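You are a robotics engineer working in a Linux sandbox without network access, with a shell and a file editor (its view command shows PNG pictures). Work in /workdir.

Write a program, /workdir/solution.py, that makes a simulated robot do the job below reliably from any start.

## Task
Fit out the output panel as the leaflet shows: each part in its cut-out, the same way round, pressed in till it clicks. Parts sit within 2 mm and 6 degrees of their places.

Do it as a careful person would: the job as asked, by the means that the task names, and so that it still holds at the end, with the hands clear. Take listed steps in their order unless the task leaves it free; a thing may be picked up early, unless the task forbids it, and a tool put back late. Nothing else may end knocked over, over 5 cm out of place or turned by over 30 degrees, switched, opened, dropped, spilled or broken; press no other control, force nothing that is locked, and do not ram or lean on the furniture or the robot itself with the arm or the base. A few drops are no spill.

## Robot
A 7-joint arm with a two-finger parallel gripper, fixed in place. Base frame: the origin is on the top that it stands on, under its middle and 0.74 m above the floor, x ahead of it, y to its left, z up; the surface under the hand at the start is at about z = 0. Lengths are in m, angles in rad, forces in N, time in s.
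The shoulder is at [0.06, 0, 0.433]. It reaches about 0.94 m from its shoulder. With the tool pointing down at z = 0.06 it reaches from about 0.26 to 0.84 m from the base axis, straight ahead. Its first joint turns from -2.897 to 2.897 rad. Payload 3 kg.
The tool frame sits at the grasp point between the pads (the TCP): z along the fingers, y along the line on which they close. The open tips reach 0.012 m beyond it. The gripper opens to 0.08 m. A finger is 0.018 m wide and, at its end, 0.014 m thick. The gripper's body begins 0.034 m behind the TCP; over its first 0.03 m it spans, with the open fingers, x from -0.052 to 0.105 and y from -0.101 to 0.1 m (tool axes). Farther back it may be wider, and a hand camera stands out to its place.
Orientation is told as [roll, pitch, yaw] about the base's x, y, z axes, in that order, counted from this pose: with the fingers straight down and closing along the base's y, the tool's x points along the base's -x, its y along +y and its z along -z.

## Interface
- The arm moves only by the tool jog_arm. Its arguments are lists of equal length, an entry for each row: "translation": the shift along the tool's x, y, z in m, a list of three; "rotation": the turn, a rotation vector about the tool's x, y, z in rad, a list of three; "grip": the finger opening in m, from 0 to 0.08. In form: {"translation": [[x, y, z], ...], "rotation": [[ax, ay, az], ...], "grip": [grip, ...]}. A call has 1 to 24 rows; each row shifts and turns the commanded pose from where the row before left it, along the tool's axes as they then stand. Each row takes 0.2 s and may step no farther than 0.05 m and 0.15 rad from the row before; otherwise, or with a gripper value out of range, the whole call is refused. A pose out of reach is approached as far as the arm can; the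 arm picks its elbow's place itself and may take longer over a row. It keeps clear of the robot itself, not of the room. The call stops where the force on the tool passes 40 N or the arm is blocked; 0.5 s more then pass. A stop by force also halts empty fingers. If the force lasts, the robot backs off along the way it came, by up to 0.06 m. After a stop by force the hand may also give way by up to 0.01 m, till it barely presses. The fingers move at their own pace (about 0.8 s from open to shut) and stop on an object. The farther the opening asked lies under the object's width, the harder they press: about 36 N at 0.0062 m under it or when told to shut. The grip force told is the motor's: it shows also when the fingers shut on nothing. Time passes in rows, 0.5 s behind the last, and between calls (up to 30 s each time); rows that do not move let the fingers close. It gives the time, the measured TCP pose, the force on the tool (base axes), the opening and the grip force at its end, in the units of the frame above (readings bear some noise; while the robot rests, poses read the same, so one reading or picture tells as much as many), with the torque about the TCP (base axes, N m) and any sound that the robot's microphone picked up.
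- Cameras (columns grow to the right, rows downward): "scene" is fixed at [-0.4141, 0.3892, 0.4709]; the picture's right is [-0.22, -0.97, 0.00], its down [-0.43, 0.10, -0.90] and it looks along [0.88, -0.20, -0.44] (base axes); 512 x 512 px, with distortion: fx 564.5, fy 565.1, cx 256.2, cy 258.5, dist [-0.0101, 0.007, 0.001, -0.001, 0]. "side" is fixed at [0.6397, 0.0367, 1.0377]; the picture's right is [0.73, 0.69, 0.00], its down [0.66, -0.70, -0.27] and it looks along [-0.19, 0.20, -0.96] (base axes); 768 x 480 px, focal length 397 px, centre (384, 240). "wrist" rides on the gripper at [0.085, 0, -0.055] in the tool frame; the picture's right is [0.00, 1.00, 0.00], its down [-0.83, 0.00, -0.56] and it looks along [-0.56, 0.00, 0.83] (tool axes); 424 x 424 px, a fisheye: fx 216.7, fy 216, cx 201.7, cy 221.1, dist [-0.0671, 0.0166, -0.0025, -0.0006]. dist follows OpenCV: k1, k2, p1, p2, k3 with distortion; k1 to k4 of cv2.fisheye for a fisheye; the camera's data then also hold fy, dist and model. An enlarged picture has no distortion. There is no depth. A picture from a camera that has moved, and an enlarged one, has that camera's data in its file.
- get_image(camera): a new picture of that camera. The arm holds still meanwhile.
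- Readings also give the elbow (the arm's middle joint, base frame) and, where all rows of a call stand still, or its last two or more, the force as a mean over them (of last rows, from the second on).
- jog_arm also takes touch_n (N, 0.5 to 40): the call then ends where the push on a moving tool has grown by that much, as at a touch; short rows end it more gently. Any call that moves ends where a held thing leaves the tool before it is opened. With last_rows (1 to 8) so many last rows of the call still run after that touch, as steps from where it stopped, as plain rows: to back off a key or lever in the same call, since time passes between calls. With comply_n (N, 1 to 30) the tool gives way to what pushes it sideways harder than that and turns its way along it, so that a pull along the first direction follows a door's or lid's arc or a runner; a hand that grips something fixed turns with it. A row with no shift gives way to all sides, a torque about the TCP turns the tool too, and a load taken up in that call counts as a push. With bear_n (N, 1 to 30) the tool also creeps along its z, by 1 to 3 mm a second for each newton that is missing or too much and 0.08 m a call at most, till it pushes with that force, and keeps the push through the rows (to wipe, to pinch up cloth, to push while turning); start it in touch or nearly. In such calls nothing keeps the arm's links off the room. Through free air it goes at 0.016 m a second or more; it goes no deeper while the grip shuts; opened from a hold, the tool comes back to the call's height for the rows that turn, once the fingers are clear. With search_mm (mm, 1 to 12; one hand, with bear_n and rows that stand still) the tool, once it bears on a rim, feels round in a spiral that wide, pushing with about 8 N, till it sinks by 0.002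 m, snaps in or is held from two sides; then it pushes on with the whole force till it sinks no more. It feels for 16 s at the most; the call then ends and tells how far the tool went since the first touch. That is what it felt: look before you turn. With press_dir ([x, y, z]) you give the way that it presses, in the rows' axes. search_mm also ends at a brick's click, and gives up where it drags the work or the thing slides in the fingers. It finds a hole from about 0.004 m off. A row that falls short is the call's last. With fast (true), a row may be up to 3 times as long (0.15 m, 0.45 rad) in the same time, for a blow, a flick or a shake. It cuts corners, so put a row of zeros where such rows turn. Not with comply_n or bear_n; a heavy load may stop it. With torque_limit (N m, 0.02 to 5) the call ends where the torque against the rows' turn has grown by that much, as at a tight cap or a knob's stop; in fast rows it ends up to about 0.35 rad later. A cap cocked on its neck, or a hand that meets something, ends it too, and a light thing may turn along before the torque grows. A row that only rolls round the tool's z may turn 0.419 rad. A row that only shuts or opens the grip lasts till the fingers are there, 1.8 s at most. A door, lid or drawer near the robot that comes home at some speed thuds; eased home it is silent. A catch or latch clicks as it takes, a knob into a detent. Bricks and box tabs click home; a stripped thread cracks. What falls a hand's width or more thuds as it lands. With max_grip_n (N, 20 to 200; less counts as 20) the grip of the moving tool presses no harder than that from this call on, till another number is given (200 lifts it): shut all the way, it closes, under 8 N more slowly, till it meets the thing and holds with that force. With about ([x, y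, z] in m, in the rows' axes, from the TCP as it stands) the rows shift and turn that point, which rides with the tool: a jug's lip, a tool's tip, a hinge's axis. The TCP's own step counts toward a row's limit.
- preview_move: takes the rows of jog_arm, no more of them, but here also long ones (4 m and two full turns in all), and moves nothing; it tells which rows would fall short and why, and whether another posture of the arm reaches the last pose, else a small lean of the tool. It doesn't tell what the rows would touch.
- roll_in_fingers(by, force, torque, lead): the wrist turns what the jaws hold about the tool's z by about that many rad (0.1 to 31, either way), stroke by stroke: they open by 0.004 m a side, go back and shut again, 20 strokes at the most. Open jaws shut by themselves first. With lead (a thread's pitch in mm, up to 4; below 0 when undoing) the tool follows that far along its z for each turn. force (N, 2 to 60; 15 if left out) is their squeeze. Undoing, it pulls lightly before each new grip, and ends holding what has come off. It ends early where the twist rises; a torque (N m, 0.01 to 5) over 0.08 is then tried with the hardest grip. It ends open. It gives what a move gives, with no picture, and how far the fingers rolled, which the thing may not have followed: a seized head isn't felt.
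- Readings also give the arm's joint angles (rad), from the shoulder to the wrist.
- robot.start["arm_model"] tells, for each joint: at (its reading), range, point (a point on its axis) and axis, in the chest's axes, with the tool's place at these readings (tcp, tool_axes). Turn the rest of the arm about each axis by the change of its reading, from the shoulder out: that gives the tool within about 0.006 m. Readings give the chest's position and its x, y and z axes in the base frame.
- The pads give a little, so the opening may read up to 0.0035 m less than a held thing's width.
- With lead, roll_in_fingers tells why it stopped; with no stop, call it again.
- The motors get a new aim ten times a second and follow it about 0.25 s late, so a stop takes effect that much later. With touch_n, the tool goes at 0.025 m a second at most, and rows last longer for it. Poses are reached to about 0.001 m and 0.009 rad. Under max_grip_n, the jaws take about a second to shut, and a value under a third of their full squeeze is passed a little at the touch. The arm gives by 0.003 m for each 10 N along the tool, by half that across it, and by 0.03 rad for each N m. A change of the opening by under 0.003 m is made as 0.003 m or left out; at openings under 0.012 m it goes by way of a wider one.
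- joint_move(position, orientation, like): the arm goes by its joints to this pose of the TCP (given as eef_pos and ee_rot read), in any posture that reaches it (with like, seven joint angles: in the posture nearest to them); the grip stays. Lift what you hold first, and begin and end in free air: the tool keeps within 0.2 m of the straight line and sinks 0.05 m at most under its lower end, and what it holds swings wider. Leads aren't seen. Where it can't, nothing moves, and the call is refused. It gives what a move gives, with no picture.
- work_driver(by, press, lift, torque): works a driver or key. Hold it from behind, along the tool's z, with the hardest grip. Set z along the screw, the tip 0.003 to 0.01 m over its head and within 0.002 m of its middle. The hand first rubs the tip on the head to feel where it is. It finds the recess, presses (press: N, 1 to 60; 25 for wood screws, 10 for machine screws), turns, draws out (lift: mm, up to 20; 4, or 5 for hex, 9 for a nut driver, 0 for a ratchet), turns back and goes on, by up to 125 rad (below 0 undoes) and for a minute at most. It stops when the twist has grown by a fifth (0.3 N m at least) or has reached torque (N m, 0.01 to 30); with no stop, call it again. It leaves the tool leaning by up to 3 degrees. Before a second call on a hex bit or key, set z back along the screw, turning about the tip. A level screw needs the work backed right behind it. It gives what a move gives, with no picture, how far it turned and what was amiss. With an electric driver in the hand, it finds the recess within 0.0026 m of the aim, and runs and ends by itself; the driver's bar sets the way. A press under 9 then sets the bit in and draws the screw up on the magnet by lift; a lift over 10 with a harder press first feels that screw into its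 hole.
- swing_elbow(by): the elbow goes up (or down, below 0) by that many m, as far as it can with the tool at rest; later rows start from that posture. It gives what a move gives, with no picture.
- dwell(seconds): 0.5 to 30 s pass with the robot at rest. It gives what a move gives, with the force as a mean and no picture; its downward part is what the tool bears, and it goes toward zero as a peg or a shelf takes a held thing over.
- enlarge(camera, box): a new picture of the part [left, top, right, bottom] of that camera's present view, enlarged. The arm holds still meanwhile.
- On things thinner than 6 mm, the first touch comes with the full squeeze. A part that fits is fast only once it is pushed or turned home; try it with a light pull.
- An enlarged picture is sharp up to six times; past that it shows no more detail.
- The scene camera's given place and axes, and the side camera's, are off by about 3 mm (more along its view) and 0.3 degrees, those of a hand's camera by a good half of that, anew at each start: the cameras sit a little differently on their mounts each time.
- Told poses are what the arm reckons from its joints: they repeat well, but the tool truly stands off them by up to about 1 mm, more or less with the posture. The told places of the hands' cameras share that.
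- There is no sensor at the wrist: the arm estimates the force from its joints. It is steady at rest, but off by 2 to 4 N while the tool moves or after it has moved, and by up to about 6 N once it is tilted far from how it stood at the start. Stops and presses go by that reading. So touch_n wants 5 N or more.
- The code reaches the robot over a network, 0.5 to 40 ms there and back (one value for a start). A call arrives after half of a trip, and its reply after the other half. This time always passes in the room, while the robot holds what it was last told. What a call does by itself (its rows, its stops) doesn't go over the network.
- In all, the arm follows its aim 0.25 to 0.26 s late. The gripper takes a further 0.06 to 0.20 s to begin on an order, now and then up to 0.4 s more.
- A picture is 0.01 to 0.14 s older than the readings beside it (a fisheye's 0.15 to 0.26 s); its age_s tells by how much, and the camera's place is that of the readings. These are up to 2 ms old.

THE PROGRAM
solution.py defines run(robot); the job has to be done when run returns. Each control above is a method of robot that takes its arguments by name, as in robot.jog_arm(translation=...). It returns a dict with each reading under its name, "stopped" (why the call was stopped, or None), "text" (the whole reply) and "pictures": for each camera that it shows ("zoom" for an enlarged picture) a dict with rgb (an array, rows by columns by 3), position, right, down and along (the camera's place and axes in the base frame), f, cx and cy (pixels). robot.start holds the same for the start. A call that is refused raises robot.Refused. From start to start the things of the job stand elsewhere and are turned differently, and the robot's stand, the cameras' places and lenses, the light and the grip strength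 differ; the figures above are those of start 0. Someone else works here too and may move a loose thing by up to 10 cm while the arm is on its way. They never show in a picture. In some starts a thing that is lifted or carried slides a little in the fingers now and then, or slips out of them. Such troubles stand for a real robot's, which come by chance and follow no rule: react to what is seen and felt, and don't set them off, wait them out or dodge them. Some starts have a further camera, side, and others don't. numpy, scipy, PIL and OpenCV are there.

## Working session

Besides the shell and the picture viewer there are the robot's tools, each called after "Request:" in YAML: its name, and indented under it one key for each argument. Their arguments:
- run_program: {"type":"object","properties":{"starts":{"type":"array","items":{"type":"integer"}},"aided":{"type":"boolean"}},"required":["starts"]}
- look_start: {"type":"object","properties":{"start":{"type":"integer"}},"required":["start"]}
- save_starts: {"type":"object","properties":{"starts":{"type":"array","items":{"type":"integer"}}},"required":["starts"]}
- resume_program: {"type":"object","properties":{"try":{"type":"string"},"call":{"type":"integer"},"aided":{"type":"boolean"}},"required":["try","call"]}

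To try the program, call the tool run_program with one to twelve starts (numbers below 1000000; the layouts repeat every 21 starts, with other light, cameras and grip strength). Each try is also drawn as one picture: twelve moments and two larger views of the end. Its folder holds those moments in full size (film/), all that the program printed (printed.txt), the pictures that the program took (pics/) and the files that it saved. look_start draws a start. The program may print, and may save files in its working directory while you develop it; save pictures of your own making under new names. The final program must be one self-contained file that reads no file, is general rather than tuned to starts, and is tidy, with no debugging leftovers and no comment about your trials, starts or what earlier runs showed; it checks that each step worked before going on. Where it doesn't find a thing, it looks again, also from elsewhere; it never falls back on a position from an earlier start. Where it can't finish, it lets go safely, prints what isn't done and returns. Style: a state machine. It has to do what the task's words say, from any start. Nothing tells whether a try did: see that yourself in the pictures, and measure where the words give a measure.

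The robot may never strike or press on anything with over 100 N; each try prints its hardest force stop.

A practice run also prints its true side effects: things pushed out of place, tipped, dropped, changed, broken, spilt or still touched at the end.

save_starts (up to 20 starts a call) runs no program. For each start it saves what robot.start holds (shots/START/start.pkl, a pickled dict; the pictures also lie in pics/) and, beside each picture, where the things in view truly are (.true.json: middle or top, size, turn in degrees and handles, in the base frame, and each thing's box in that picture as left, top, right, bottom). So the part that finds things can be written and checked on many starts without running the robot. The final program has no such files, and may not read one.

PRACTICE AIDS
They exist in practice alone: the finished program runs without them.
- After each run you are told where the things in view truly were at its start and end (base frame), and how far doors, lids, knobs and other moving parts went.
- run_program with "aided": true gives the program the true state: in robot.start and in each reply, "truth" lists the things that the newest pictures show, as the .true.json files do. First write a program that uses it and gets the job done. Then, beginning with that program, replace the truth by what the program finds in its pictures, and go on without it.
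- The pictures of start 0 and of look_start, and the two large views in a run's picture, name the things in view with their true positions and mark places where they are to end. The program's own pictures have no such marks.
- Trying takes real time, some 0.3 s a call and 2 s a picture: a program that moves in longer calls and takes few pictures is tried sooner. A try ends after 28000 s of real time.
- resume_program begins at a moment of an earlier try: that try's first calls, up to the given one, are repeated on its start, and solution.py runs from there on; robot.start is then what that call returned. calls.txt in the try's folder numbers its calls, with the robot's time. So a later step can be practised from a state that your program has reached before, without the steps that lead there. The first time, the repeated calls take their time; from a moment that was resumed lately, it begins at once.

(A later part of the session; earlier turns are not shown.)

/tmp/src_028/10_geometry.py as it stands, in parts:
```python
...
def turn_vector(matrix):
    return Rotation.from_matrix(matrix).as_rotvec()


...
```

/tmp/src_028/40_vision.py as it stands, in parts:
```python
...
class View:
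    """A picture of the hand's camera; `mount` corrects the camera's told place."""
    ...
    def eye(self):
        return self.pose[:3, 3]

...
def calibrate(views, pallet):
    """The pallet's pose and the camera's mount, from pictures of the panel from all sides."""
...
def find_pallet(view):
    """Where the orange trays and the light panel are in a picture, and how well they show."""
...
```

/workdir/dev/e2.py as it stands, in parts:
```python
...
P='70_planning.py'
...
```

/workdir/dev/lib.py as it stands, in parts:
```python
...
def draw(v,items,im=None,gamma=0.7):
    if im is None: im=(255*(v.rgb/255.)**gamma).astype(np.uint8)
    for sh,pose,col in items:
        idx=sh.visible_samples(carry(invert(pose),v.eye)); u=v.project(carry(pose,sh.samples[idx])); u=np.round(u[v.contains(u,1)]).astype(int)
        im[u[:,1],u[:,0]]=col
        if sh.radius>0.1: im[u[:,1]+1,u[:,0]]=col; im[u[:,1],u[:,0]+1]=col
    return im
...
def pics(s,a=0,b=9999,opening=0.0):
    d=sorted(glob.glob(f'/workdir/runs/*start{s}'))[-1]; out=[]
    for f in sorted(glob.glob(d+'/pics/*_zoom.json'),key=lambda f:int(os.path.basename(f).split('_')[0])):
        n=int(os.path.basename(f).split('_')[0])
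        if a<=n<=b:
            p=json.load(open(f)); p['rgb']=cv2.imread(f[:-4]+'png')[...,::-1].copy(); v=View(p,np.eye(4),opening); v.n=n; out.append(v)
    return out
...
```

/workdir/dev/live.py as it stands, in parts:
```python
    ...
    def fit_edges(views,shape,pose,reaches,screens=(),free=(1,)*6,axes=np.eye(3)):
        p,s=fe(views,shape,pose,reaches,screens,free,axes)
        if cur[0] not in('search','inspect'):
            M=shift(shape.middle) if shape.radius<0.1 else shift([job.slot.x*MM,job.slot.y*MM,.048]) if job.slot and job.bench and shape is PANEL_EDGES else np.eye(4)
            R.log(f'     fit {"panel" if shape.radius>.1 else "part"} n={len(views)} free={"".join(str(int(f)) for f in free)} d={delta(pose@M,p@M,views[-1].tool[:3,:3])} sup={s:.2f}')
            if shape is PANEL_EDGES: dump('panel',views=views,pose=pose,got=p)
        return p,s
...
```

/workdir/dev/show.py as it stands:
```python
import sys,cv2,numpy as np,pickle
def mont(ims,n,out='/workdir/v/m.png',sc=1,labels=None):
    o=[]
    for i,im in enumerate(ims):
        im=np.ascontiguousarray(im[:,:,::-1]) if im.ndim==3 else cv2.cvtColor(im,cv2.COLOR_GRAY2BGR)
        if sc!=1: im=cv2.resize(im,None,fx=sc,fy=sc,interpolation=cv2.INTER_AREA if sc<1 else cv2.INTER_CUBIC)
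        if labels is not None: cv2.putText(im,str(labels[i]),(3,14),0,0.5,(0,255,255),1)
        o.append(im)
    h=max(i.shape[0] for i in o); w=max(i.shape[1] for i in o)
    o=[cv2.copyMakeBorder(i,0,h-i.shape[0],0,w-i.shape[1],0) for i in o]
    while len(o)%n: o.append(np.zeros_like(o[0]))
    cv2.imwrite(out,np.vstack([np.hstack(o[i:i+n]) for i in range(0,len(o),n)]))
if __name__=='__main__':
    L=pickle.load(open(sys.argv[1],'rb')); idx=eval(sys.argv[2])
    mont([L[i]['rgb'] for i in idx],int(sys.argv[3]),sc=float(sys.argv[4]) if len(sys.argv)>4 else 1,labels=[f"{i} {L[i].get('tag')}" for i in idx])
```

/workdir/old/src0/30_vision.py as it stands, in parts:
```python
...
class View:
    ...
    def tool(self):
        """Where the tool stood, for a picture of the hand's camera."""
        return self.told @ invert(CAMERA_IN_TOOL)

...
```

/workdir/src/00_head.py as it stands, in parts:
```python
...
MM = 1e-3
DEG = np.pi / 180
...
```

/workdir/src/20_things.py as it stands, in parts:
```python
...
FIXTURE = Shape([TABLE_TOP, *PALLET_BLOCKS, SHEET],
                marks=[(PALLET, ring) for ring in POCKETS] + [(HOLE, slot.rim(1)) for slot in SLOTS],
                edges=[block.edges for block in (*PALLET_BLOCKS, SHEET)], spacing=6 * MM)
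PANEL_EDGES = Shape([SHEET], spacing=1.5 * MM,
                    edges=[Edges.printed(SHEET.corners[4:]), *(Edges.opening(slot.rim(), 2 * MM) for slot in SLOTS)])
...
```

View /workdir/runs/029_start129/film.png

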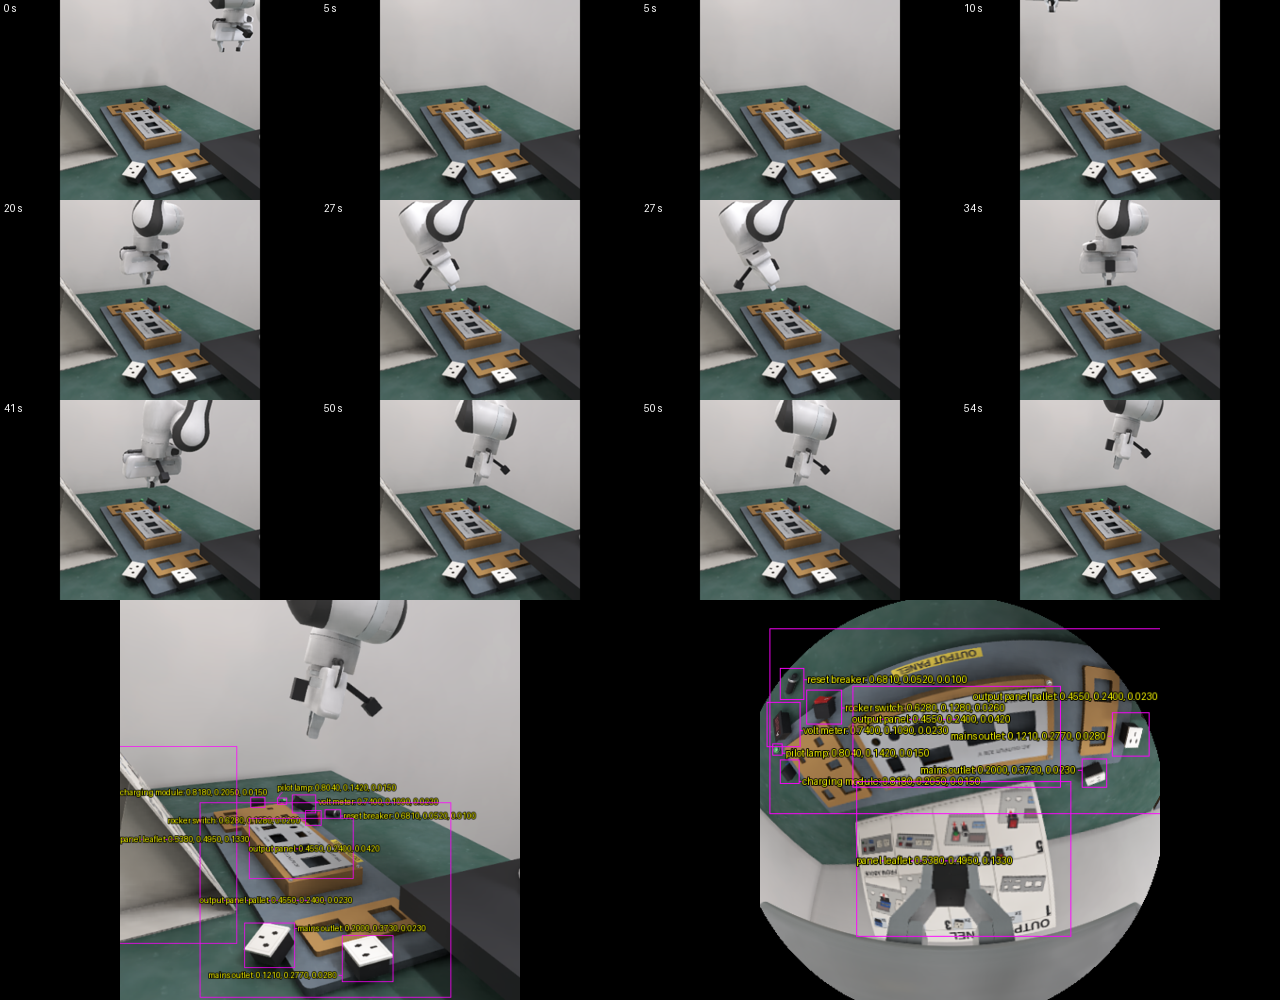

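```bash
cd /workdir; ls runs/029_start129 runs/029_start129/pics | head -80; cat runs/029_start129/calls.txt | cut -c1-200 | head -60; cat dev/lib.py
```

```text
runs/029_start129:
calls.txt
film
film.png
pics
printed.txt
solution.py

runs/029_start129/pics:
000_scene.json
000_scene.png
000_side.json
000_side.png
000_wrist.json
000_wrist.png
003_wrist.json
003_wrist.png
007_zoom.json
007_zoom.png
008_zoom.json
008_zoom.png
012_zoom.json
012_zoom.png
013_zoom.json
013_zoom.png
016_zoom.json
016_zoom.png
017_zoom.json
017_zoom.png
021_zoom.json
021_zoom.png
022_zoom.json
022_zoom.png
026_zoom.json
026_zoom.png
027_zoom.json
027_zoom.png
030_zoom.json
030_zoom.png
031_zoom.json
031_zoom.png
035_zoom.json
035_zoom.png
036_zoom.json
036_zoom.png
040_zoom.json
040_zoom.png
041_zoom.json
041_zoom.png
044_zoom.json
044_zoom.png
045_zoom.json
045_zoom.png
049_zoom.json
049_zoom.png
050_zoom.json
050_zoom.png
1 1.1 s jog_arm
2 2.1 s dwell
3 2.2 s get_image
4 5.4 s joint_move
5 6.4 s dwell
6 6.4 s enlarge
7 6.4 s enlarge
8 10.4 s joint_move
9 11.4 s dwell
10 11.4 s enlarge
11 11.4 s enlarge
12 14.3 s joint_move
13 15.3 s dwell
14 15.3 s enlarge
15 15.3 s enlarge
16 20.1 s joint_move
17 21.1 s dwell
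18 21.2 s enlarge
19 21.2 s enlarge
20 26.9 s joint_move
21 27.9 s dwell
22 27.9 s enlarge
23 28.0 s enlarge
24 30.8 s joint_move
25 31.8 s dwell
26 31.9 s enlarge
27 31.9 s enlarge
28 34.0 s joint_move
29 35.0 s dwell
30 35.0 s enlarge
31 35.0 s enlarge
32 40.6 s joint_move
33 41.6 s dwell
34 41.6 s enlarge
35 41.6 s enlarge
36 43.6 s joint_move
37 44.6 s dwell
38 44.7 s enlarge
39 44.7 s enlarge
40 49.8 s joint_move
41 50.8 s dwell
42 50.8 s enlarge
43 50.8 s enlarge
44 54.4 s jog_arm
import sys,glob,pickle,time,json,os
sys.path.insert(0,'/workdir/dev')
from show import mont
for _f in sorted(glob.glob('/workdir/src/*.py')): exec(compile(open(_f).read(),_f,'exec'))
np.set_printoptions(suppress=True,precision=3,linewidth=170)
def draw(v,items,im=None,gamma=0.7):
    if im is None: im=(255*(v.rgb/255.)**gamma).astype(np.uint8)
    for sh,pose,col in items:
        idx=sh.visible_samples(carry(invert(pose),v.eye)); u=v.project(carry(pose,sh.samples[idx])); u=np.round(u[v.contains(u,1)]).astype(int)
        im[u[:,1],u[:,0]]=col
        if sh.radius>0.1: im[u[:,1]+1,u[:,0]]=col; im[u[:,1],u[:,0]+1]=col
    return im
def truth(s):
    d={}
    for f in glob.glob(f'/workdir/shots/{s}/pics/*.true.json'):
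        for t in json.load(open(f))['things']: d[(t['name'],tuple(t['centre']))]=t
    return list(d.values())
def tpose(t,z=0): return make_pose(about_z(t['yaw']*DEG),[*t['centre'][:2],z])
def cook(x):
    if isinstance(x,tuple) and len(x)==2 and isinstance(x[0],str) and x[0]=='view':
        v=View.__new__(View); v.__dict__.update(x[1]); return v
    if isinstance(x,dict): return {k:cook(v) for k,v in x.items()}
    if isinstance(x,list): return [cook(v) for v in x]
    return x
def data(s): return cook(pickle.load(open(sorted(glob.glob(f'/workdir/runs/*_start{s}/data.pkl'))[-1],'rb')))
def wire(im,v,B,col):
    for P,h in zip(B.poses,B.halves):
        c=np.array([[i,j,k] for i in(-1,1) for j in (-1,1) for k in (-1,1)])*h
        for a in range(8):
            for b in (1,2,4):
                if not a&b:
                    p=carry(P,np.linspace(c[a],c[a|b],12)); p=p[(p-v.eye)@v.pose[:3,2]>0.01]
                    if len(p)>1: cv2.polylines(im,[np.clip(v.project(p)*16,-1e6,1e6).astype(np.int32)],False,col,1,cv2.LINE_AA,4)
    return im
SETS=[1,2,3,4]+list(range(6,22)); BYNAME={k.name:k for k in KINDS}
def bench_of(D):
    b=Bench(D['pallet']); b.leaflet=D['leaflet']; b.white=panel_colour(D['cal'],b); return b
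def evim(e):
    s=e.scores.max(0).reshape(RASTER+2,-1)[1:-1,1:-1]; m=e.scores.argmax(0).reshape(RASTER+2,-1)[1:-1,1:-1]
    col=np.array([[255,0,255],[255,255,255],[255,0,0],[0,90,255],[0,255,0],[255,255,0],[255,140,0]])
    im=np.where(s[...,None]>0,col[m]*s[...,None]+70*(1-s[...,None]),70*(1+s[...,None]))
    return cv2.resize(im.astype(np.uint8),tuple(e.view.size),interpolation=cv2.INTER_NEAREST)
def recs(run):
    f=open(sorted(glob.glob(f'/workdir/runs/*start{run}/rec.pkl'))[-1] if isinstance(run,int) else f'/workdir/runs/{run}/rec.pkl','rb')
    while True:
        try: r=cook(pickle.load(f))
        except Exception: return
        if 'part' in r: r['part']=Part(BYNAME[r['part'][1]],r['part'][2],True)
        B=r['bench']; b=Bench(B['pallet']); b.leaflet=B['leaflet']; b.white=B['white']; b.loose=[Part(BYNAME[k],p,True) for _,k,p in B['loose']]
        b.fitted={SLOTS[i]:Part(SLOTS[i].kind,p) for i,p in B['fitted']}; r['bench']=b
        if 'part' in r: r['part']=min(b.loose,key=lambda p:length(p.centre-r['part'].centre))
        yield r
def pics(s,a=0,b=9999,opening=0.0):
    d=sorted(glob.glob(f'/workdir/runs/*start{s}'))[-1]; out=[]
    for f in sorted(glob.glob(d+'/pics/*_zoom.json'),key=lambda f:int(os.path.basename(f).split('_')[0])):
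        n=int(os.path.basename(f).split('_')[0])
        if a<=n<=b:
            p=json.load(open(f)); p['rgb']=cv2.imread(f[:-4]+'png')[...,::-1].copy(); v=View(p,np.eye(4),opening); v.n=n; out.append(v)
    return out
def first_bench(s):
    for r in recs(s):
        if 'views' in r: v=r['views'][0]; return r['bench'],invert(v.told)@v.pose
```

```bash
cd /workdir/dev; export OMP_NUM_THREADS=1 OPENBLAS_NUM_THREADS=1; cat show.py; cat > k1.py <<'E'
from lib import *
s=int(sys.argv[1]); d=sorted(glob.glob(f'/workdir/runs/*start{s}'))[-1]
f=sorted(glob.glob(d+'/pics/*_wrist.json'))[1]; p=json.load(open(f)); p['rgb']=cv2.imread(f[:-4]+'png')[...,::-1].copy(); v=View(p,np.eye(4),0.0)
P0,score=find_pallet(v); P,sup=fit_edges([v],FIXTURE,P0,(10,7,5,4),free=(1,1,0,0,0,1))
def show(P): return (P[:3,3]/MM).round(1),(turn_vector(P[:3,:3])/DEG).round(2)
print(show(P0),score,show(P),sup)
V=pics(s,14,50); print([x.n for x in V])
for W in (V[:8],V):
    Q,m,su=calibrate(W,P); print(show(Q),show(m),su)
ims=[draw(v,[(FIXTURE,P,(255,0,0))])]+[draw(x,[(PANEL_EDGES,Q,(255,0,0))]) for x in V[:7]]
cv2.imwrite('/workdir/v/m.png',np.vstack([np.hstack([cv2.resize(i,(400,400)) for i in ims[k:k+4]]) for k in (0,4)])[...,::-1])
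E
python k1.py 129
```

```text
import sys,cv2,numpy as np,pickle
def mont(ims,n,out='/workdir/v/m.png',sc=1,labels=None):
    o=[]
    for i,im in enumerate(ims):
        im=np.ascontiguousarray(im[:,:,::-1]) if im.ndim==3 else cv2.cvtColor(im,cv2.COLOR_GRAY2BGR)
        if sc!=1: im=cv2.resize(im,None,fx=sc,fy=sc,interpolation=cv2.INTER_AREA if sc<1 else cv2.INTER_CUBIC)
        if labels is not None: cv2.putText(im,str(labels[i]),(3,14),0,0.5,(0,255,255),1)
        o.append(im)
    h=max(i.shape[0] for i in o); w=max(i.shape[1] for i in o)
    o=[cv2.copyMakeBorder(i,0,h-i.shape[0],0,w-i.shape[1],0) for i in o]
    while len(o)%n: o.append(np.zeros_like(o[0]))
    cv2.imwrite(out,np.vstack([np.hstack(o[i:i+n]) for i in range(0,len(o),n)]))
if __name__=='__main__':
    L=pickle.load(open(sys.argv[1],'rb')); idx=eval(sys.argv[2])
    mont([L[i]['rgb'] for i in idx],int(sys.argv[3]),sc=float(sys.argv[4]) if len(sys.argv)>4 else 1,labels=[f"{i} {L[i].get('tag')}" for i in idx])
(array([455., 235.,   0.]), array([ 0.,  0., -2.])) 0.5802283 (array([458.7, 232.8,  -0. ]), array([-0.  ,  0.  ,  0.05])) 0.5568316053200993
[16, 17, 21, 22, 26, 27, 30, 31, 35, 36, 40, 41, 44, 45, 49, 50]
(array([456. , 234.7,  -0. ]), array([-0.  , -0.04, -0.33])) (array([ 0.5, -0.2,  0. ]), array([-0.06,  0.01, -0.01])) 0.3323108628480184
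(array([455.9, 234.8,  -0.7]), array([ 0.01, -0.1 , -0.31])) (array([ 0.7, -0.7,  1. ]), array([ 0.02,  0.05, -0.01])) 0.29137676359680514
```

View /workdir/v/m.png

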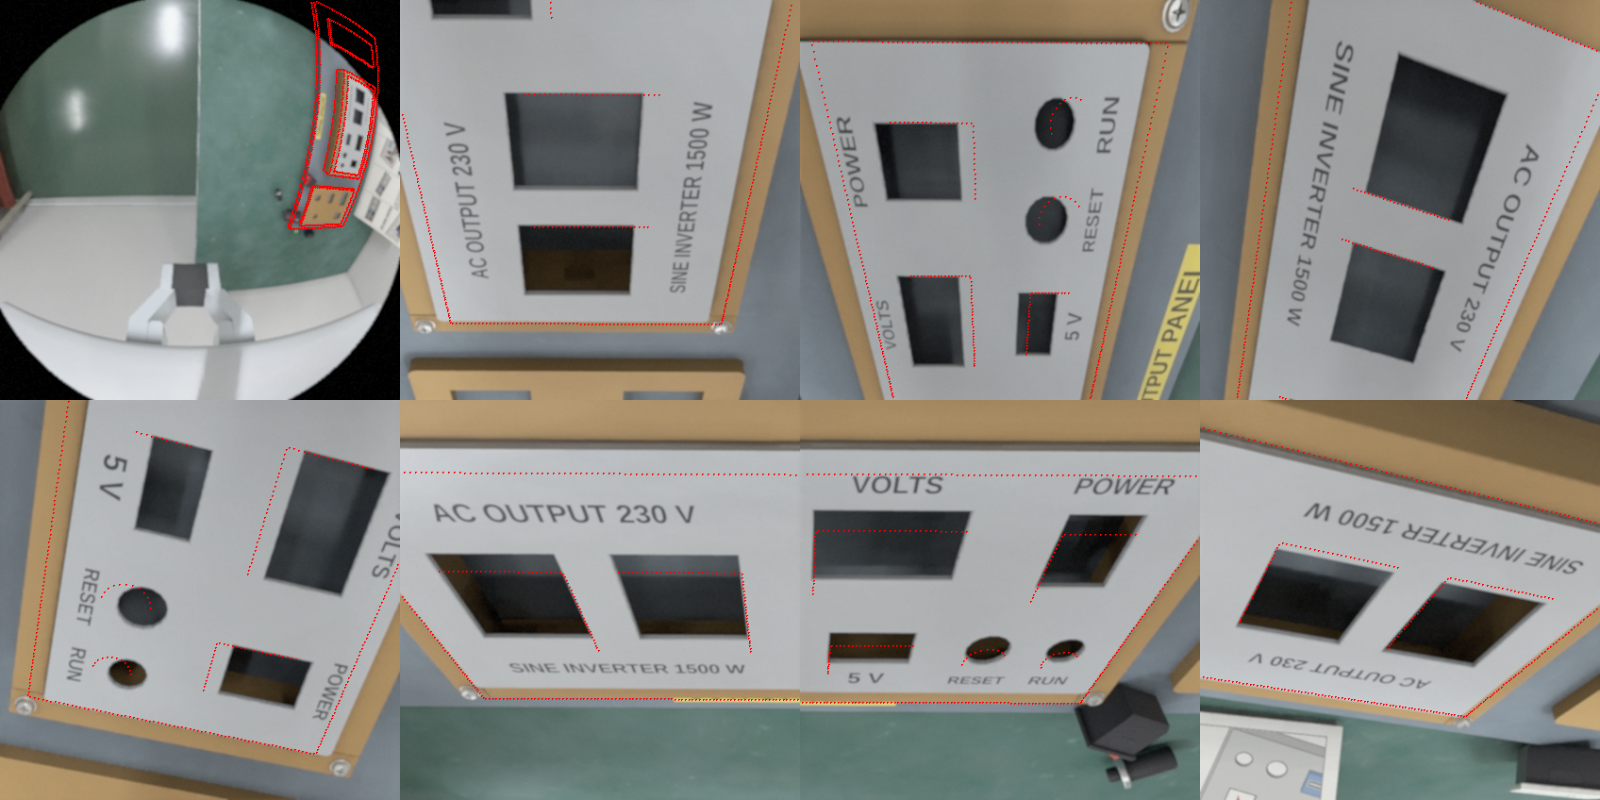

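View /workdir/runs/029_start127/film.png

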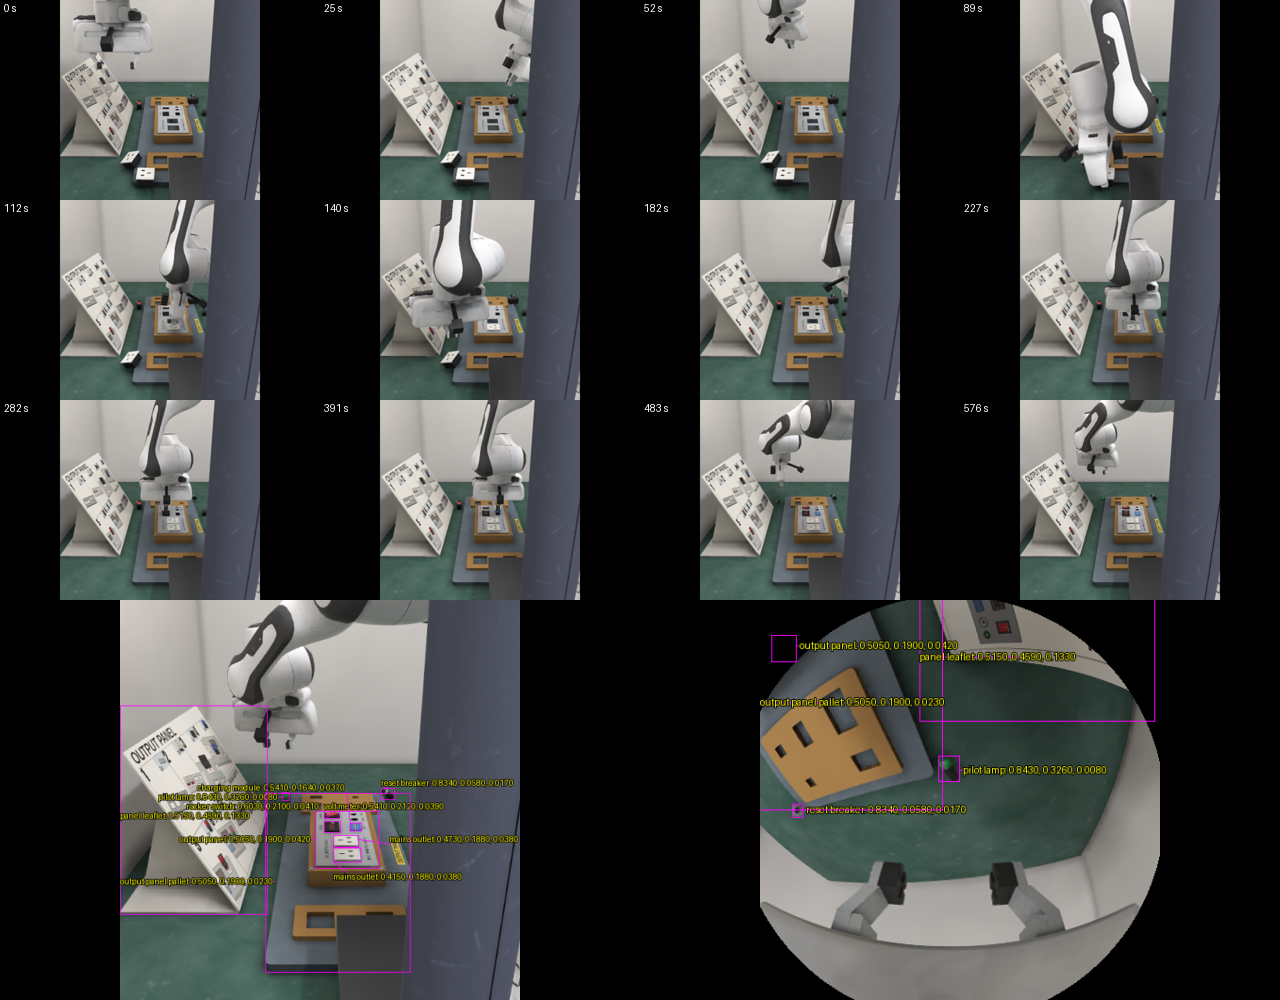

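```bash
cd /workdir; tail -75 runs/029_start127/calls.txt | awk '{printf "%s:%s:%s ", $1,$2,$4}'; echo; ls runs/029_start127/pics | grep png | tail -22 | tr '\n' ' '; echo; grep -n "== \|found\|move \|still_there\|LOSE" runs/022_start85/log.txt | tail -32 | cut -c1-220
```

```text
442:476.9:joint_move 443:477.8:joint_move 444:478.8:dwell 445:478.8:enlarge 446:479.9:joint_move 447:483.2:joint_move 448:484.2:dwell 449:484.2:enlarge 450:487.7:joint_move 451:488.7:dwell 452:488.8:enlarge 453:491.4:jog_arm 454:499.0:joint_move 455:500.0:dwell 456:500.0:enlarge 457:500.8:jog_arm 458:503.1:jog_arm 459:504.1:dwell 460:504.1:enlarge 461:504.9:jog_arm 462:506.1:jog_arm 463:508.0:joint_move 464:508.9:joint_move 465:510.0:dwell 466:510.0:enlarge 467:511.2:joint_move 468:514.9:joint_move 469:515.9:dwell 470:515.9:enlarge 471:518.2:joint_move 472:519.2:dwell 473:519.2:enlarge 474:522.4:joint_move 475:523.4:dwell 476:523.4:enlarge 477:527.3:joint_move 478:528.3:dwell 479:528.3:enlarge 480:531.1:joint_move 481:532.2:joint_move 482:533.2:dwell 483:533.2:enlarge 484:534.3:joint_move 485:537.9:joint_move 486:538.9:dwell 487:539.0:enlarge 488:540.6:joint_move 489:541.6:dwell 490:541.6:enlarge 491:541.6:enlarge 492:541.7:enlarge 493:541.7:enlarge 494:544.6:joint_move 495:545.7:dwell 496:545.7:enlarge 497:545.7:enlarge 498:545.7:enlarge 499:545.7:enlarge 500:548.5:joint_move 501:549.5:dwell 502:549.5:enlarge 503:549.5:enlarge 504:549.6:enlarge 505:549.6:enlarge 506:553.7:joint_move 507:554.8:dwell 508:554.8:enlarge 509:558.5:joint_move 510:559.5:dwell 511:559.5:enlarge 512:564.6:joint_move 513:565.6:joint_move 514:566.6:dwell 515:566.6:enlarge 516:576.2:jog_arm 
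511_zoom.png 515_zoom.png 518_zoom.png 521_zoom.png 524_zoom.png 528_zoom.png 533_zoom.png 536_zoom.png 537_zoom.png 538_zoom.png 539_zoom.png 542_zoom.png 543_zoom.png 544_zoom.png 545_zoom.png 548_zoom.png 549_zoom.png 550_zoom.png 551_zoom.png 554_zoom.png 557_zoom.png 562_zoom.png 
1243:     still_there False -441/442
1244:== withdraw real=651 #621 lamp(283.1,158.2,7.1 t85)
1248:== inspect real=652 #623 lamp(283.1,158.2,7.1 t85)
1249:  #624 joint_move t=661.7 real=652+1.0 {} [0.7674, 0.3605, 0.2095] F=[-0.9, 1.7, 0.5] op=0.0471 dq=0.01 q=[0.49, 1.11, -0.02, 0.88, 0.01, 1.14, 0.99] 
1250:  #625 joint_move t=662.8 real=654+0.6 {} [0.7671, 0.3607, 0.1091] F=[-0.9, 1.1, 1.8] op=0.0471 dq=0.01 q=[0.48, 1.35, -0.02, 0.71, 0.01, 1.07, 1.0] 
1253:  #628 joint_move t=664.9 real=655+0.7 {} [0.7658, 0.3604, 0.2079] F=[0.3, 2.8, -0.1] op=0.0471 dq=0.01 q=[0.49, 1.11, -0.03, 0.9, 0.01, 1.13, 1.0] 
1254:  #629 joint_move t=668.1 real=656+1.8 {} [0.7803, 0.3261, 0.1091] F=[0.0, 2.6, 2.3] op=0.0471 dq=0.04 q=[0.41, 1.32, 0.04, 0.76, -0.04, 1.05, -0.87] 
1257:  #632 joint_move t=671.7 real=659+1.5 {} [0.7828, 0.349, 0.1117] F=[0.7, 1.1, -0.5] op=0.0471 dq=0.02 q=[0.47, 1.21, 0.01, 1.02, -0.26, 0.74, -2.24] 
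1260:     found 3 views [] left [] 0.2s
1261:  #635 joint_move t=675.1 real=661+1.2 {} [0.7657, 0.3257, 0.1477] F=[2.4, 3.6, -0.7] op=0.0471 dq=0.04 q=[0.02, 1.05, 0.45, 1.5, -0.48, 0.22, -3.31] 
1262:  #636 joint_move t=675.9 real=663+0.5 {} [0.7666, 0.3262, 0.1074] F=[1.4, 3.7, 1.0] op=0.0471 dq=0.01 q=[0.06, 1.13, 0.41, 1.44, -0.44, 0.18, -3.35] 
1265:  #639 joint_move t=680.7 real=664+2.0 {} [0.7749, 0.3046, 0.101] F=[1.1, 0.8, 0.3] op=0.0471 dq=0.02 q=[0.33, 1.14, 0.07, 1.16, 0.2, 0.71, -1.1] 
1268:  #642 joint_move t=684.2 real=667+1.3 {} [0.7018, 0.3258, 0.1395] F=[1.1, 1.3, 1.5] op=0.0471 dq=0.01 q=[0.53, 0.85, -0.07, 1.66, -0.01, 0.41, 0.24] 
1271:  #645 joint_move t=686.3 real=669+0.6 {} [0.7018, 0.3263, 0.2399] F=[0.1, 0.7, -0.1] op=0.0471 dq=0.02 q=[0.54, 0.65, -0.07, 1.71, -0.02, 0.55, 0.24] 
1272:  #646 joint_move t=688.6 real=670+1.2 {} [0.7673, 0.3603, 0.1091] F=[0.5, 2.1, 2.9] op=0.0471 dq=0.03 q=[0.49, 1.35, -0.03, 0.7, 0.03, 1.08, 0.99] 
1275:     found 4 views [] left [] 0.2s
1276:     LOSE
1277:== choose real=672 #648 lamp(283.1,158.2,7.1 t85)
1278:== search real=672 #648 lamp(283.1,158.2,7.1 t85)
1279:  #649 joint_move t=691.5 real=672+0.9 {} [0.7439, 0.3487, 0.3219] F=[-0.1, 1.7, 0.3] op=0.0471 dq=0.01 q=[0.49, 0.8, -0.02, 1.16, -0.01, 1.13, 0.48] 
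1285:  #655 joint_move t=695.9 real=675+1.7 {} [0.7975, 0.3061, 0.321] F=[-0.2, 2.7, 0.5] op=0.0471 dq=0.08 q=[0.33, 1.07, 0.13, 0.68, -0.07, 1.39, -1.43] 
1291:  #661 joint_move t=699.4 real=679+1.2 {} [0.7264, 0.2442, 0.3007] F=[0.2, 2.9, 0.1] op=0.0471 dq=0.01 q=[0.32, 0.53, 0.01, 1.74, 0.32, 0.66, -0.96] 
1297:     found 12 views ['lamp(342.9,132.5,6.2 t85)'] left [] 1.4s
1298:== choose real=684 #666 lamp(283.1,158.2,7.1 t85)
1299:== inspect real=684 #666 lamp(342.9,132.5,6.2 t85)
1300:  #667 joint_move t=704.5 real=684+2.3 {} [0.801, 0.3235, 0.0998] F=[0.4, 1.7, 0.6] op=0.0471 dq=0.04 q=[0.51, 1.25, -0.14, 1.0, 0.04, 0.68, 0.46] 
1303:  #670 joint_move t=708.5 real=687+1.5 {} [0.8235, 0.2376, 0.139] F=[0.6, 3.5, 0.5] op=0.0471 dq=0.00 q=[0.26, 1.18, 0.02, 0.99, 0.26, 0.88, -1.2] 
1306:  #673 joint_move t=712.4 real=690+1.6 {} [0.8179, 0.3142, 0.1063] F=[1.1, 0.9, 2.6] op=0.0471 dq=0.08 q=[0.39, 1.19, -0.01, 1.21, -0.24, 0.24, -2.81] 
1309:     found 3 views ['lamp(343.0,132.2,7.4 t86)'] left [] 0.3s
1310:== plan real=692 #675 lamp(343.0,132.2,7.4 t86)
1311:== let_go real=696 #675 lamp(343.0,132.2,7.4 t86)
1314:TRAIL outF0 outT30 outF0 metF1 modT83 modF0 swiF0 lamT85 WITHDRAW LOSE@inspect LET_GO real=699 calls=676 fitted=5
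```

```bash
cd /workdir; sed -n 1222,1247p runs/022_start85/log.txt | cut -c1-260; echo; for s in 43 106; do f=$(ls runs/*start$s/log.txt | tail -1); echo $f; grep -A14 "== reach.*lamp(28" $f | head -16| cut -c1-240; done
cd dev; python - <<'E'
from lib import *
V=pics(127,490,515)[-9:]; print([(v.n,(v.tool[:3,3]*1e3).round()) for v in V])
mont([(255*(v.rgb/255.)**.7).astype(np.uint8) for v in V],5,sc=0.5,labels=[v.n for v in V])
E
```

```text
  #610 joint_move t=641.7 real=638+1.5 {} [0.7831, 0.3495, 0.112] F=[-0.4, -0.4, 0.2] op=0.0273 dq=0.03 q=[0.47, 1.21, 0.01, 1.01, -0.27, 0.75, -2.23] 
  #611 dwell t=642.7 real=640+0.5 {'seconds': 0.5} [0.783, 0.3494, 0.1117] F=[-0.4, -0.4, 0.2] op=0.0273 {'mean force': [-0.39, -0.37, 0.22]}
  #612 enlarge t=None real=640+0.4 {'camera': 'wrist', 'box': [145, 168, 253, 277]} None F=None op=None {'3.67 times; it has an f, cx and cy of its own': ''}
     found 3 views ['lamp(283.1,158.2,7.1 t85)'] left [] 0.3s
== plan real=641 #612 lamp(283.1,158.2,7.1 t85)
== reach real=642 #612 lamp(283.1,158.2,7.1 t85)
     move T85 w=34 open=47 at=[-7.  9. 17.] tw=16 tilt 24->25 lean 85 to [   2. -218.    7.] cost 9.4+24.1 lane=[ 0. -0.  1.]
  #613 jog_arm t=645.0 real=642+1.2 {'n': 1, 'g': 0.0475} [0.783, 0.3494, 0.1118] F=[-0.4, -0.4, 0.3] op=0.0471 {'mean force': [-0.37, -0.38, 0.24]}
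  #614 joint_move t=646.1 real=643+0.6 {} [0.7831, 0.3499, 0.2125] F=[0.0, 0.0, 0.5] op=0.0471 dq=0.04 q=[0.45, 1.0, 0.04, 1.13, -0.27, 0.84, -2.24] 
  #615 joint_move t=652.2 real=644+3.1 {} [0.7864, 0.3444, 0.078] F=[0.2, 2.9, 0.3] op=0.0471 dq=0.01 q=[0.51, 1.3, -0.19, 0.96, 0.78, 0.75, 1.73] 
  #616 dwell t=653.2 real=647+0.5 {'seconds': 0.5} [0.7865, 0.3445, 0.0781] F=[0.2, 2.9, 0.3] op=0.0471 {'mean force': [0.22, 2.94, 0.28]}
  #617 enlarge t=None real=647+0.4 {'camera': 'wrist', 'box': [163, 214, 236, 289]} None F=None op=None {'5.36 times; it has an f, cx and cy of its own': ''}
     fit part n=1 free=110000 d=[ 0.03  0.03  0.01  0.    0.   -0.  ] sup=0.90
     still_there True 394/445
  #618 jog_arm t=654.0 real=648+0.6 {'n': 1, 'g': 0.0475} [0.787, 0.3441, 0.0633] F=[1.4, 3.1, 2.2] op=0.0471 
        line ok=True err=[ 0.63 -0.33  0.51 -0.13  0.13 -0.06]
  #619 jog_arm t=656.5 real=649+1.4 {'touch_n': 10, 'n': 10, 'g': 0.0475} [0.786, 0.3445, 0.0177] F=[1.5, 3.0, 1.2] op=0.0471 
        line ok=True err=[-0.37  0.07 -0.09 -0.13  0.13 -0.06]
  #620 dwell t=657.6 real=650+0.5 {'seconds': 0.5} [0.7859, 0.3445, 0.0177] F=[1.5, 2.9, 1.1] op=0.0471 {'mean force': [1.47, 2.94, 1.05]}
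  #621 enlarge t=None real=651+0.4 {'camera': 'wrist', 'box': [148, 231, 252, 341]} None F=None op=None {'3.21 times; it has an f, cx and cy of its own': ''}
     fit part n=1 free=110000 d=[-0.63 -0.77 -0.28 -0.   -0.    0.  ] sup=0.17
     still_there False -441/442
== withdraw real=651 #621 lamp(283.1,158.2,7.1 t85)
  #622 jog_arm t=658.4 real=651+0.5 {'n': 1, 'g': 0.0475} [0.7859, 0.3445, 0.0177] F=[1.5, 2.9, 1.1] op=0.0471 {'mean force': [1.47, 2.93, 1.07]}
  #623 jog_arm t=659.9 real=651+0.9 {'n': 4, 'g': 0.0475} [0.7862, 0.3437, 0.0776] F=[0.9, 2.9, -0.6] op=0.0471 
        line ok=True err=[-0.13 -0.71 -0.19  0.02 -0.01 -0.11]

runs/015_start43/log.txt
== reach real=518 #387 lamp(283.3,157.9,7.8 t86)
     move T86 w=34 open=48 at=[ 9.  7. 17.] tw=16 tilt 25->25 lean 86 to [   2. -218.    7.] cost 9.2+24.0 lane=[ 0. -0.  1.]
  #388 jog_arm t=498.7 real=518+1.7 {'n': 1, 'g': 0.0476} [0.7841, 0.3479, 0.1129] F=[0.5, -0.5, 1.8] op=0.0479 {'mean force': [0.49, -0.54, 1.75]}
  #389 joint_move t=499.8 real=519+0.8 {} [0.7838, 0.3487, 0.2129] F=[1.1, -1.4, 2.3] op=0.0479 dq=0.03 q=[0.45, 1.0, 0.03, 1.13, -0.26, 0.84, -2.25] 
  #390 joint_move t=505.8 real=520+3.8 {} [0.7875, 0.3441, 0.0785] F=[1.0, 1.5, 1.0] op=0.0479 dq=0.02 q=[0.49, 1.3, -0.16, 0.97, 0.76, 0.73, 1.72] 
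  #391 dwell t=506.9 real=524+0.7 {'seconds': 0.5} [0.7875, 0.3441, 0.0785] F=[0.9, 1.6, 0.8] op=0.0479 {'mean force': [0.92, 1.53, 0.94]}
  #392 enlarge t=None real=525+0.4 {'camera': 'wrist', 'box': [164, 215, 238, 292]} None F=None op=None {'5.20 times; it has an f, cx and cy of its own': ''}
     fit part n=1 free=110000 d=[-0.25 -0.01 -0.11  0.    0.   -0.  ] sup=0.91
     still_there True 397/454
  #393 jog_arm t=507.7 real=525+0.6 {'n': 1, 'g': 0.0476} [0.7872, 0.3444, 0.0645] F=[1.7, 1.1, 0.2] op=0.0479 
        line ok=True err=[-0.1   0.7   0.86  0.01 -0.27  0.17]
  #394 jog_arm t=510.0 real=526+1.6 {'touch_n': 10, 'n': 9, 'g': 0.0476} [0.787, 0.3433, 0.0187] F=[1.2, 0.6, 0.9] op=0.0479 
        line ok=True err=[-0.29 -0.4   0.06  0.16 -0.15  0.07]
  #395 dwell t=511.0 real=527+0.7 {'seconds': 0.5} [0.787, 0.3432, 0.0187] F=[1.1, 0.5, 0.5] op=0.0479 {'mean force': [1.06, 0.55, 0.63]}
  #396 enlarge t=None real=528+0.4 {'camera': 'wrist', 'box': [149, 231, 256, 344]} None F=None op=None {'3.10 times; it has an f, cx and cy of its own': ''}
runs/023_start106/log.txt
== reach real=458 #427 lamp(283.2,157.7,7.8 t86)
     move T86 w=34 open=46 at=[-8. 10. 17.] tw=0 tilt 31->31 lean 86 to [   7. -220.    7.] cost 5.6+23.5 lane=[ 0.1 -0.   1. ]
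  #428 jog_arm t=485.5 real=458+1.4 {'n': 1, 'g': 0.046} [0.7844, 0.3475, 0.1128] F=[0.1, 0.3, -0.4] op=0.0456 {'mean force': [0.09, 0.32, -0.43]}
  #429 joint_move t=486.6 real=459+0.6 {} [0.7844, 0.3472, 0.2116] F=[1.3, -0.7, 1.3] op=0.0456 dq=0.03 q=[0.45, 1.0, 0.03, 1.13, -0.26, 0.84, -2.26] 
  #430 joint_move t=493.0 real=460+3.3 {} [0.7908, 0.34, 0.0792] F=[0.5, 0.5, 0.4] op=0.0456 dq=0.04 q=[0.36, 1.25, 0.08, 1.09, 0.67, 0.53, 1.9] 
  #431 dwell t=494.0 real=463+0.5 {'seconds': 0.5} [0.7909, 0.3401, 0.0794] F=[0.5, 0.5, 0.3] op=0.0456 {'mean force': [0.5, 0.51, 0.33]}
  #432 enlarge t=None real=464+0.6 {'camera': 'wrist', 'box': [164, 220, 237, 295]} None F=None op=None {'5.30 times; it has an f, cx and cy of its own': ''}
     fit part n=1 free=110000 d=[0.16 0.09 0.09 0.   0.   0.  ] sup=0.89
     still_there True 399/452
  #433 jog_arm t=494.9 real=464+0.5 {'n': 1, 'g': 0.046} [0.79, 0.3407, 0.0655] F=[0.4, -0.7, 0.8] op=0.0456 
        line ok=True err=[ 0.35  0.36  0.55 -0.02 -0.06  0.11]
  #434 jog_arm t=497.2 real=465+1.4 {'touch_n': 10, 'n': 9, 'g': 0.046} [0.7863, 0.3418, 0.0203] F=[0.3, -1.2, 0.0] op=0.0456 
        line ok=True err=[-0.39 -0.09  0.23 -0.04  0.02  0.14]
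  #435 dwell t=498.2 real=466+0.6 {'seconds': 0.5} [0.7865, 0.3418, 0.0205] F=[0.4, -1.0, 0.3] op=0.0456 {'mean force': [0.4, -1.05, 0.33]}
  #436 enlarge t=None real=467+0.4 {'camera': 'wrist', 'box': [147, 226, 255, 338]} None F=None op=None {'3.20 times; it has an f, cx and cy of its own': ''}
[(493, array([787., 324., 109.])), (496, array([801., 354., 165.])), (500, array([789., 339.,  79.])), (504, array([785., 340.,  19.])), (511, array([767., 359., 109.])), (515, array([787., 323., 109.]))]
```

View /workdir/v/m.png

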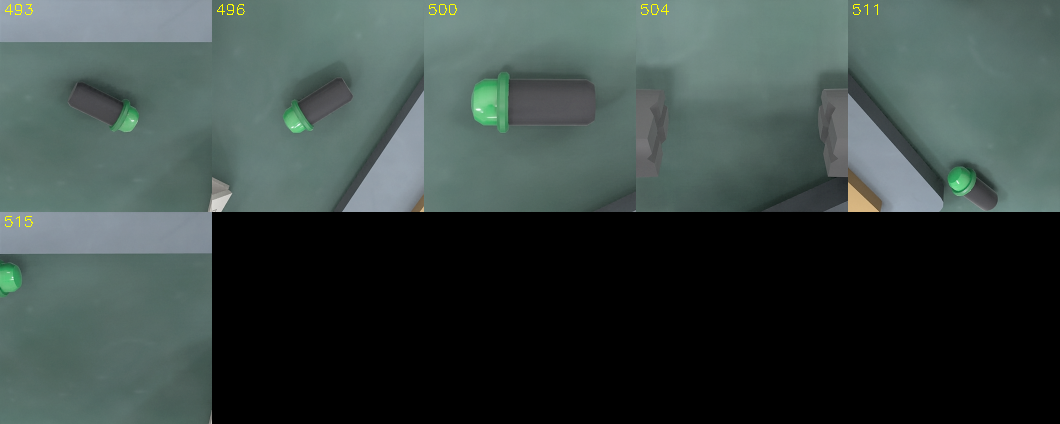

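```bash
cd /workdir; tail -n +120 runs/029_start138/calls.txt | awk '{printf "%s:%s ", $1,substr($4,1,4)}'; echo; cd dev; python - <<'E'
from lib import *
V=pics(138,140,400); print([(v.n,*(v.tool[:3,3]*1e3).round().astype(int).tolist()) for v in V])
V=V[:28]
mont([(255*(v.rgb/255.)**.7).astype(np.uint8) for v in V],7,sc=0.45,labels=[v.n for v in V])
E
```

```text
120:jog_ 121:jog_ 122:dwel 123:enla 124:join 125:dwel 126:enla 127:join 128:dwel 129:enla 130:join 131:dwel 132:enla 133:jog_ 134:join 135:dwel 136:enla 137:jog_ 138:jog_ 139:dwel 140:enla 141:jog_ 142:jog_ 143:jog_ 144:join 145:dwel 146:enla 147:enla 148:enla 149:enla 150:join 151:dwel 152:enla 153:enla 154:enla 155:enla 156:join 157:dwel 158:enla 159:enla 160:enla 161:enla 162:join 163:dwel 164:enla 165:join 166:dwel 167:enla 168:join 169:dwel 170:enla 171:jog_ 172:join 173:dwel 174:enla 175:join 176:dwel 177:enla 178:join 179:join 180:dwel 181:enla 182:join 183:dwel 184:enla 185:join 186:dwel 187:enla 188:join 189:dwel 190:enla 191:join 192:dwel 193:enla 194:join 195:dwel 196:enla 197:join 198:dwel 199:enla 200:enla 201:enla 202:enla 203:join 204:dwel 205:enla 206:enla 207:enla 208:enla 209:join 210:dwel 211:enla 212:enla 213:enla 214:enla 215:join 216:dwel 217:enla 218:join 219:join 220:dwel 221:enla 222:join 223:dwel 224:enla 225:join 226:dwel 227:enla 228:join 229:join 230:join 231:dwel 232:enla 233:join 234:dwel 235:enla 236:jog_ 
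[(143, 264, 289, 108), (147, 187, 220, 105), (150, 235, 157, 106), (154, 192, 180, 123), (158, 224, 95, 61), (163, 188, 137, 33), (170, 290, 202, 298), (171, 290, 202, 298), (172, 290, 202, 298), (173, 290, 202, 298), (177, 332, -11, 264), (178, 332, -11, 264), (179, 332, -11, 264), (180, 332, -11, 264), (183, 74, 249, 392), (184, 74, 249, 392), (185, 74, 249, 392), (186, 74, 249, 392), (190, 220, 194, 96), (193, 250, 121, 96), (197, 214, 155, 113), (201, 205, 149, 91), (204, 204, 154, 115), (209, 243, 106, 96), (212, 250, 154, 95), (216, 208, 160, 113), (219, 233, 183, 95), (222, 242, 106, 96), (226, 188, 252, 124), (229, 188, 259, 299), (230, 188, 259, 299), (231, 188, 259, 299), (232, 188, 259, 299), (235, 363, 90, 264), (236, 363, 90, 264), (237, 363, 90, 264), (238, 363, 90, 264), (241, 292, 198, 299), (242, 292, 198, 299), (243, 292, 198, 299), (244, 292, 198, 299), (248, 192, 144, 102), (252, 186, 243, 130), (255, 227, 201, 130), (258, 187, 214, 123), (264, 215, 104, 123), (267, 191, 157, 145)]
```

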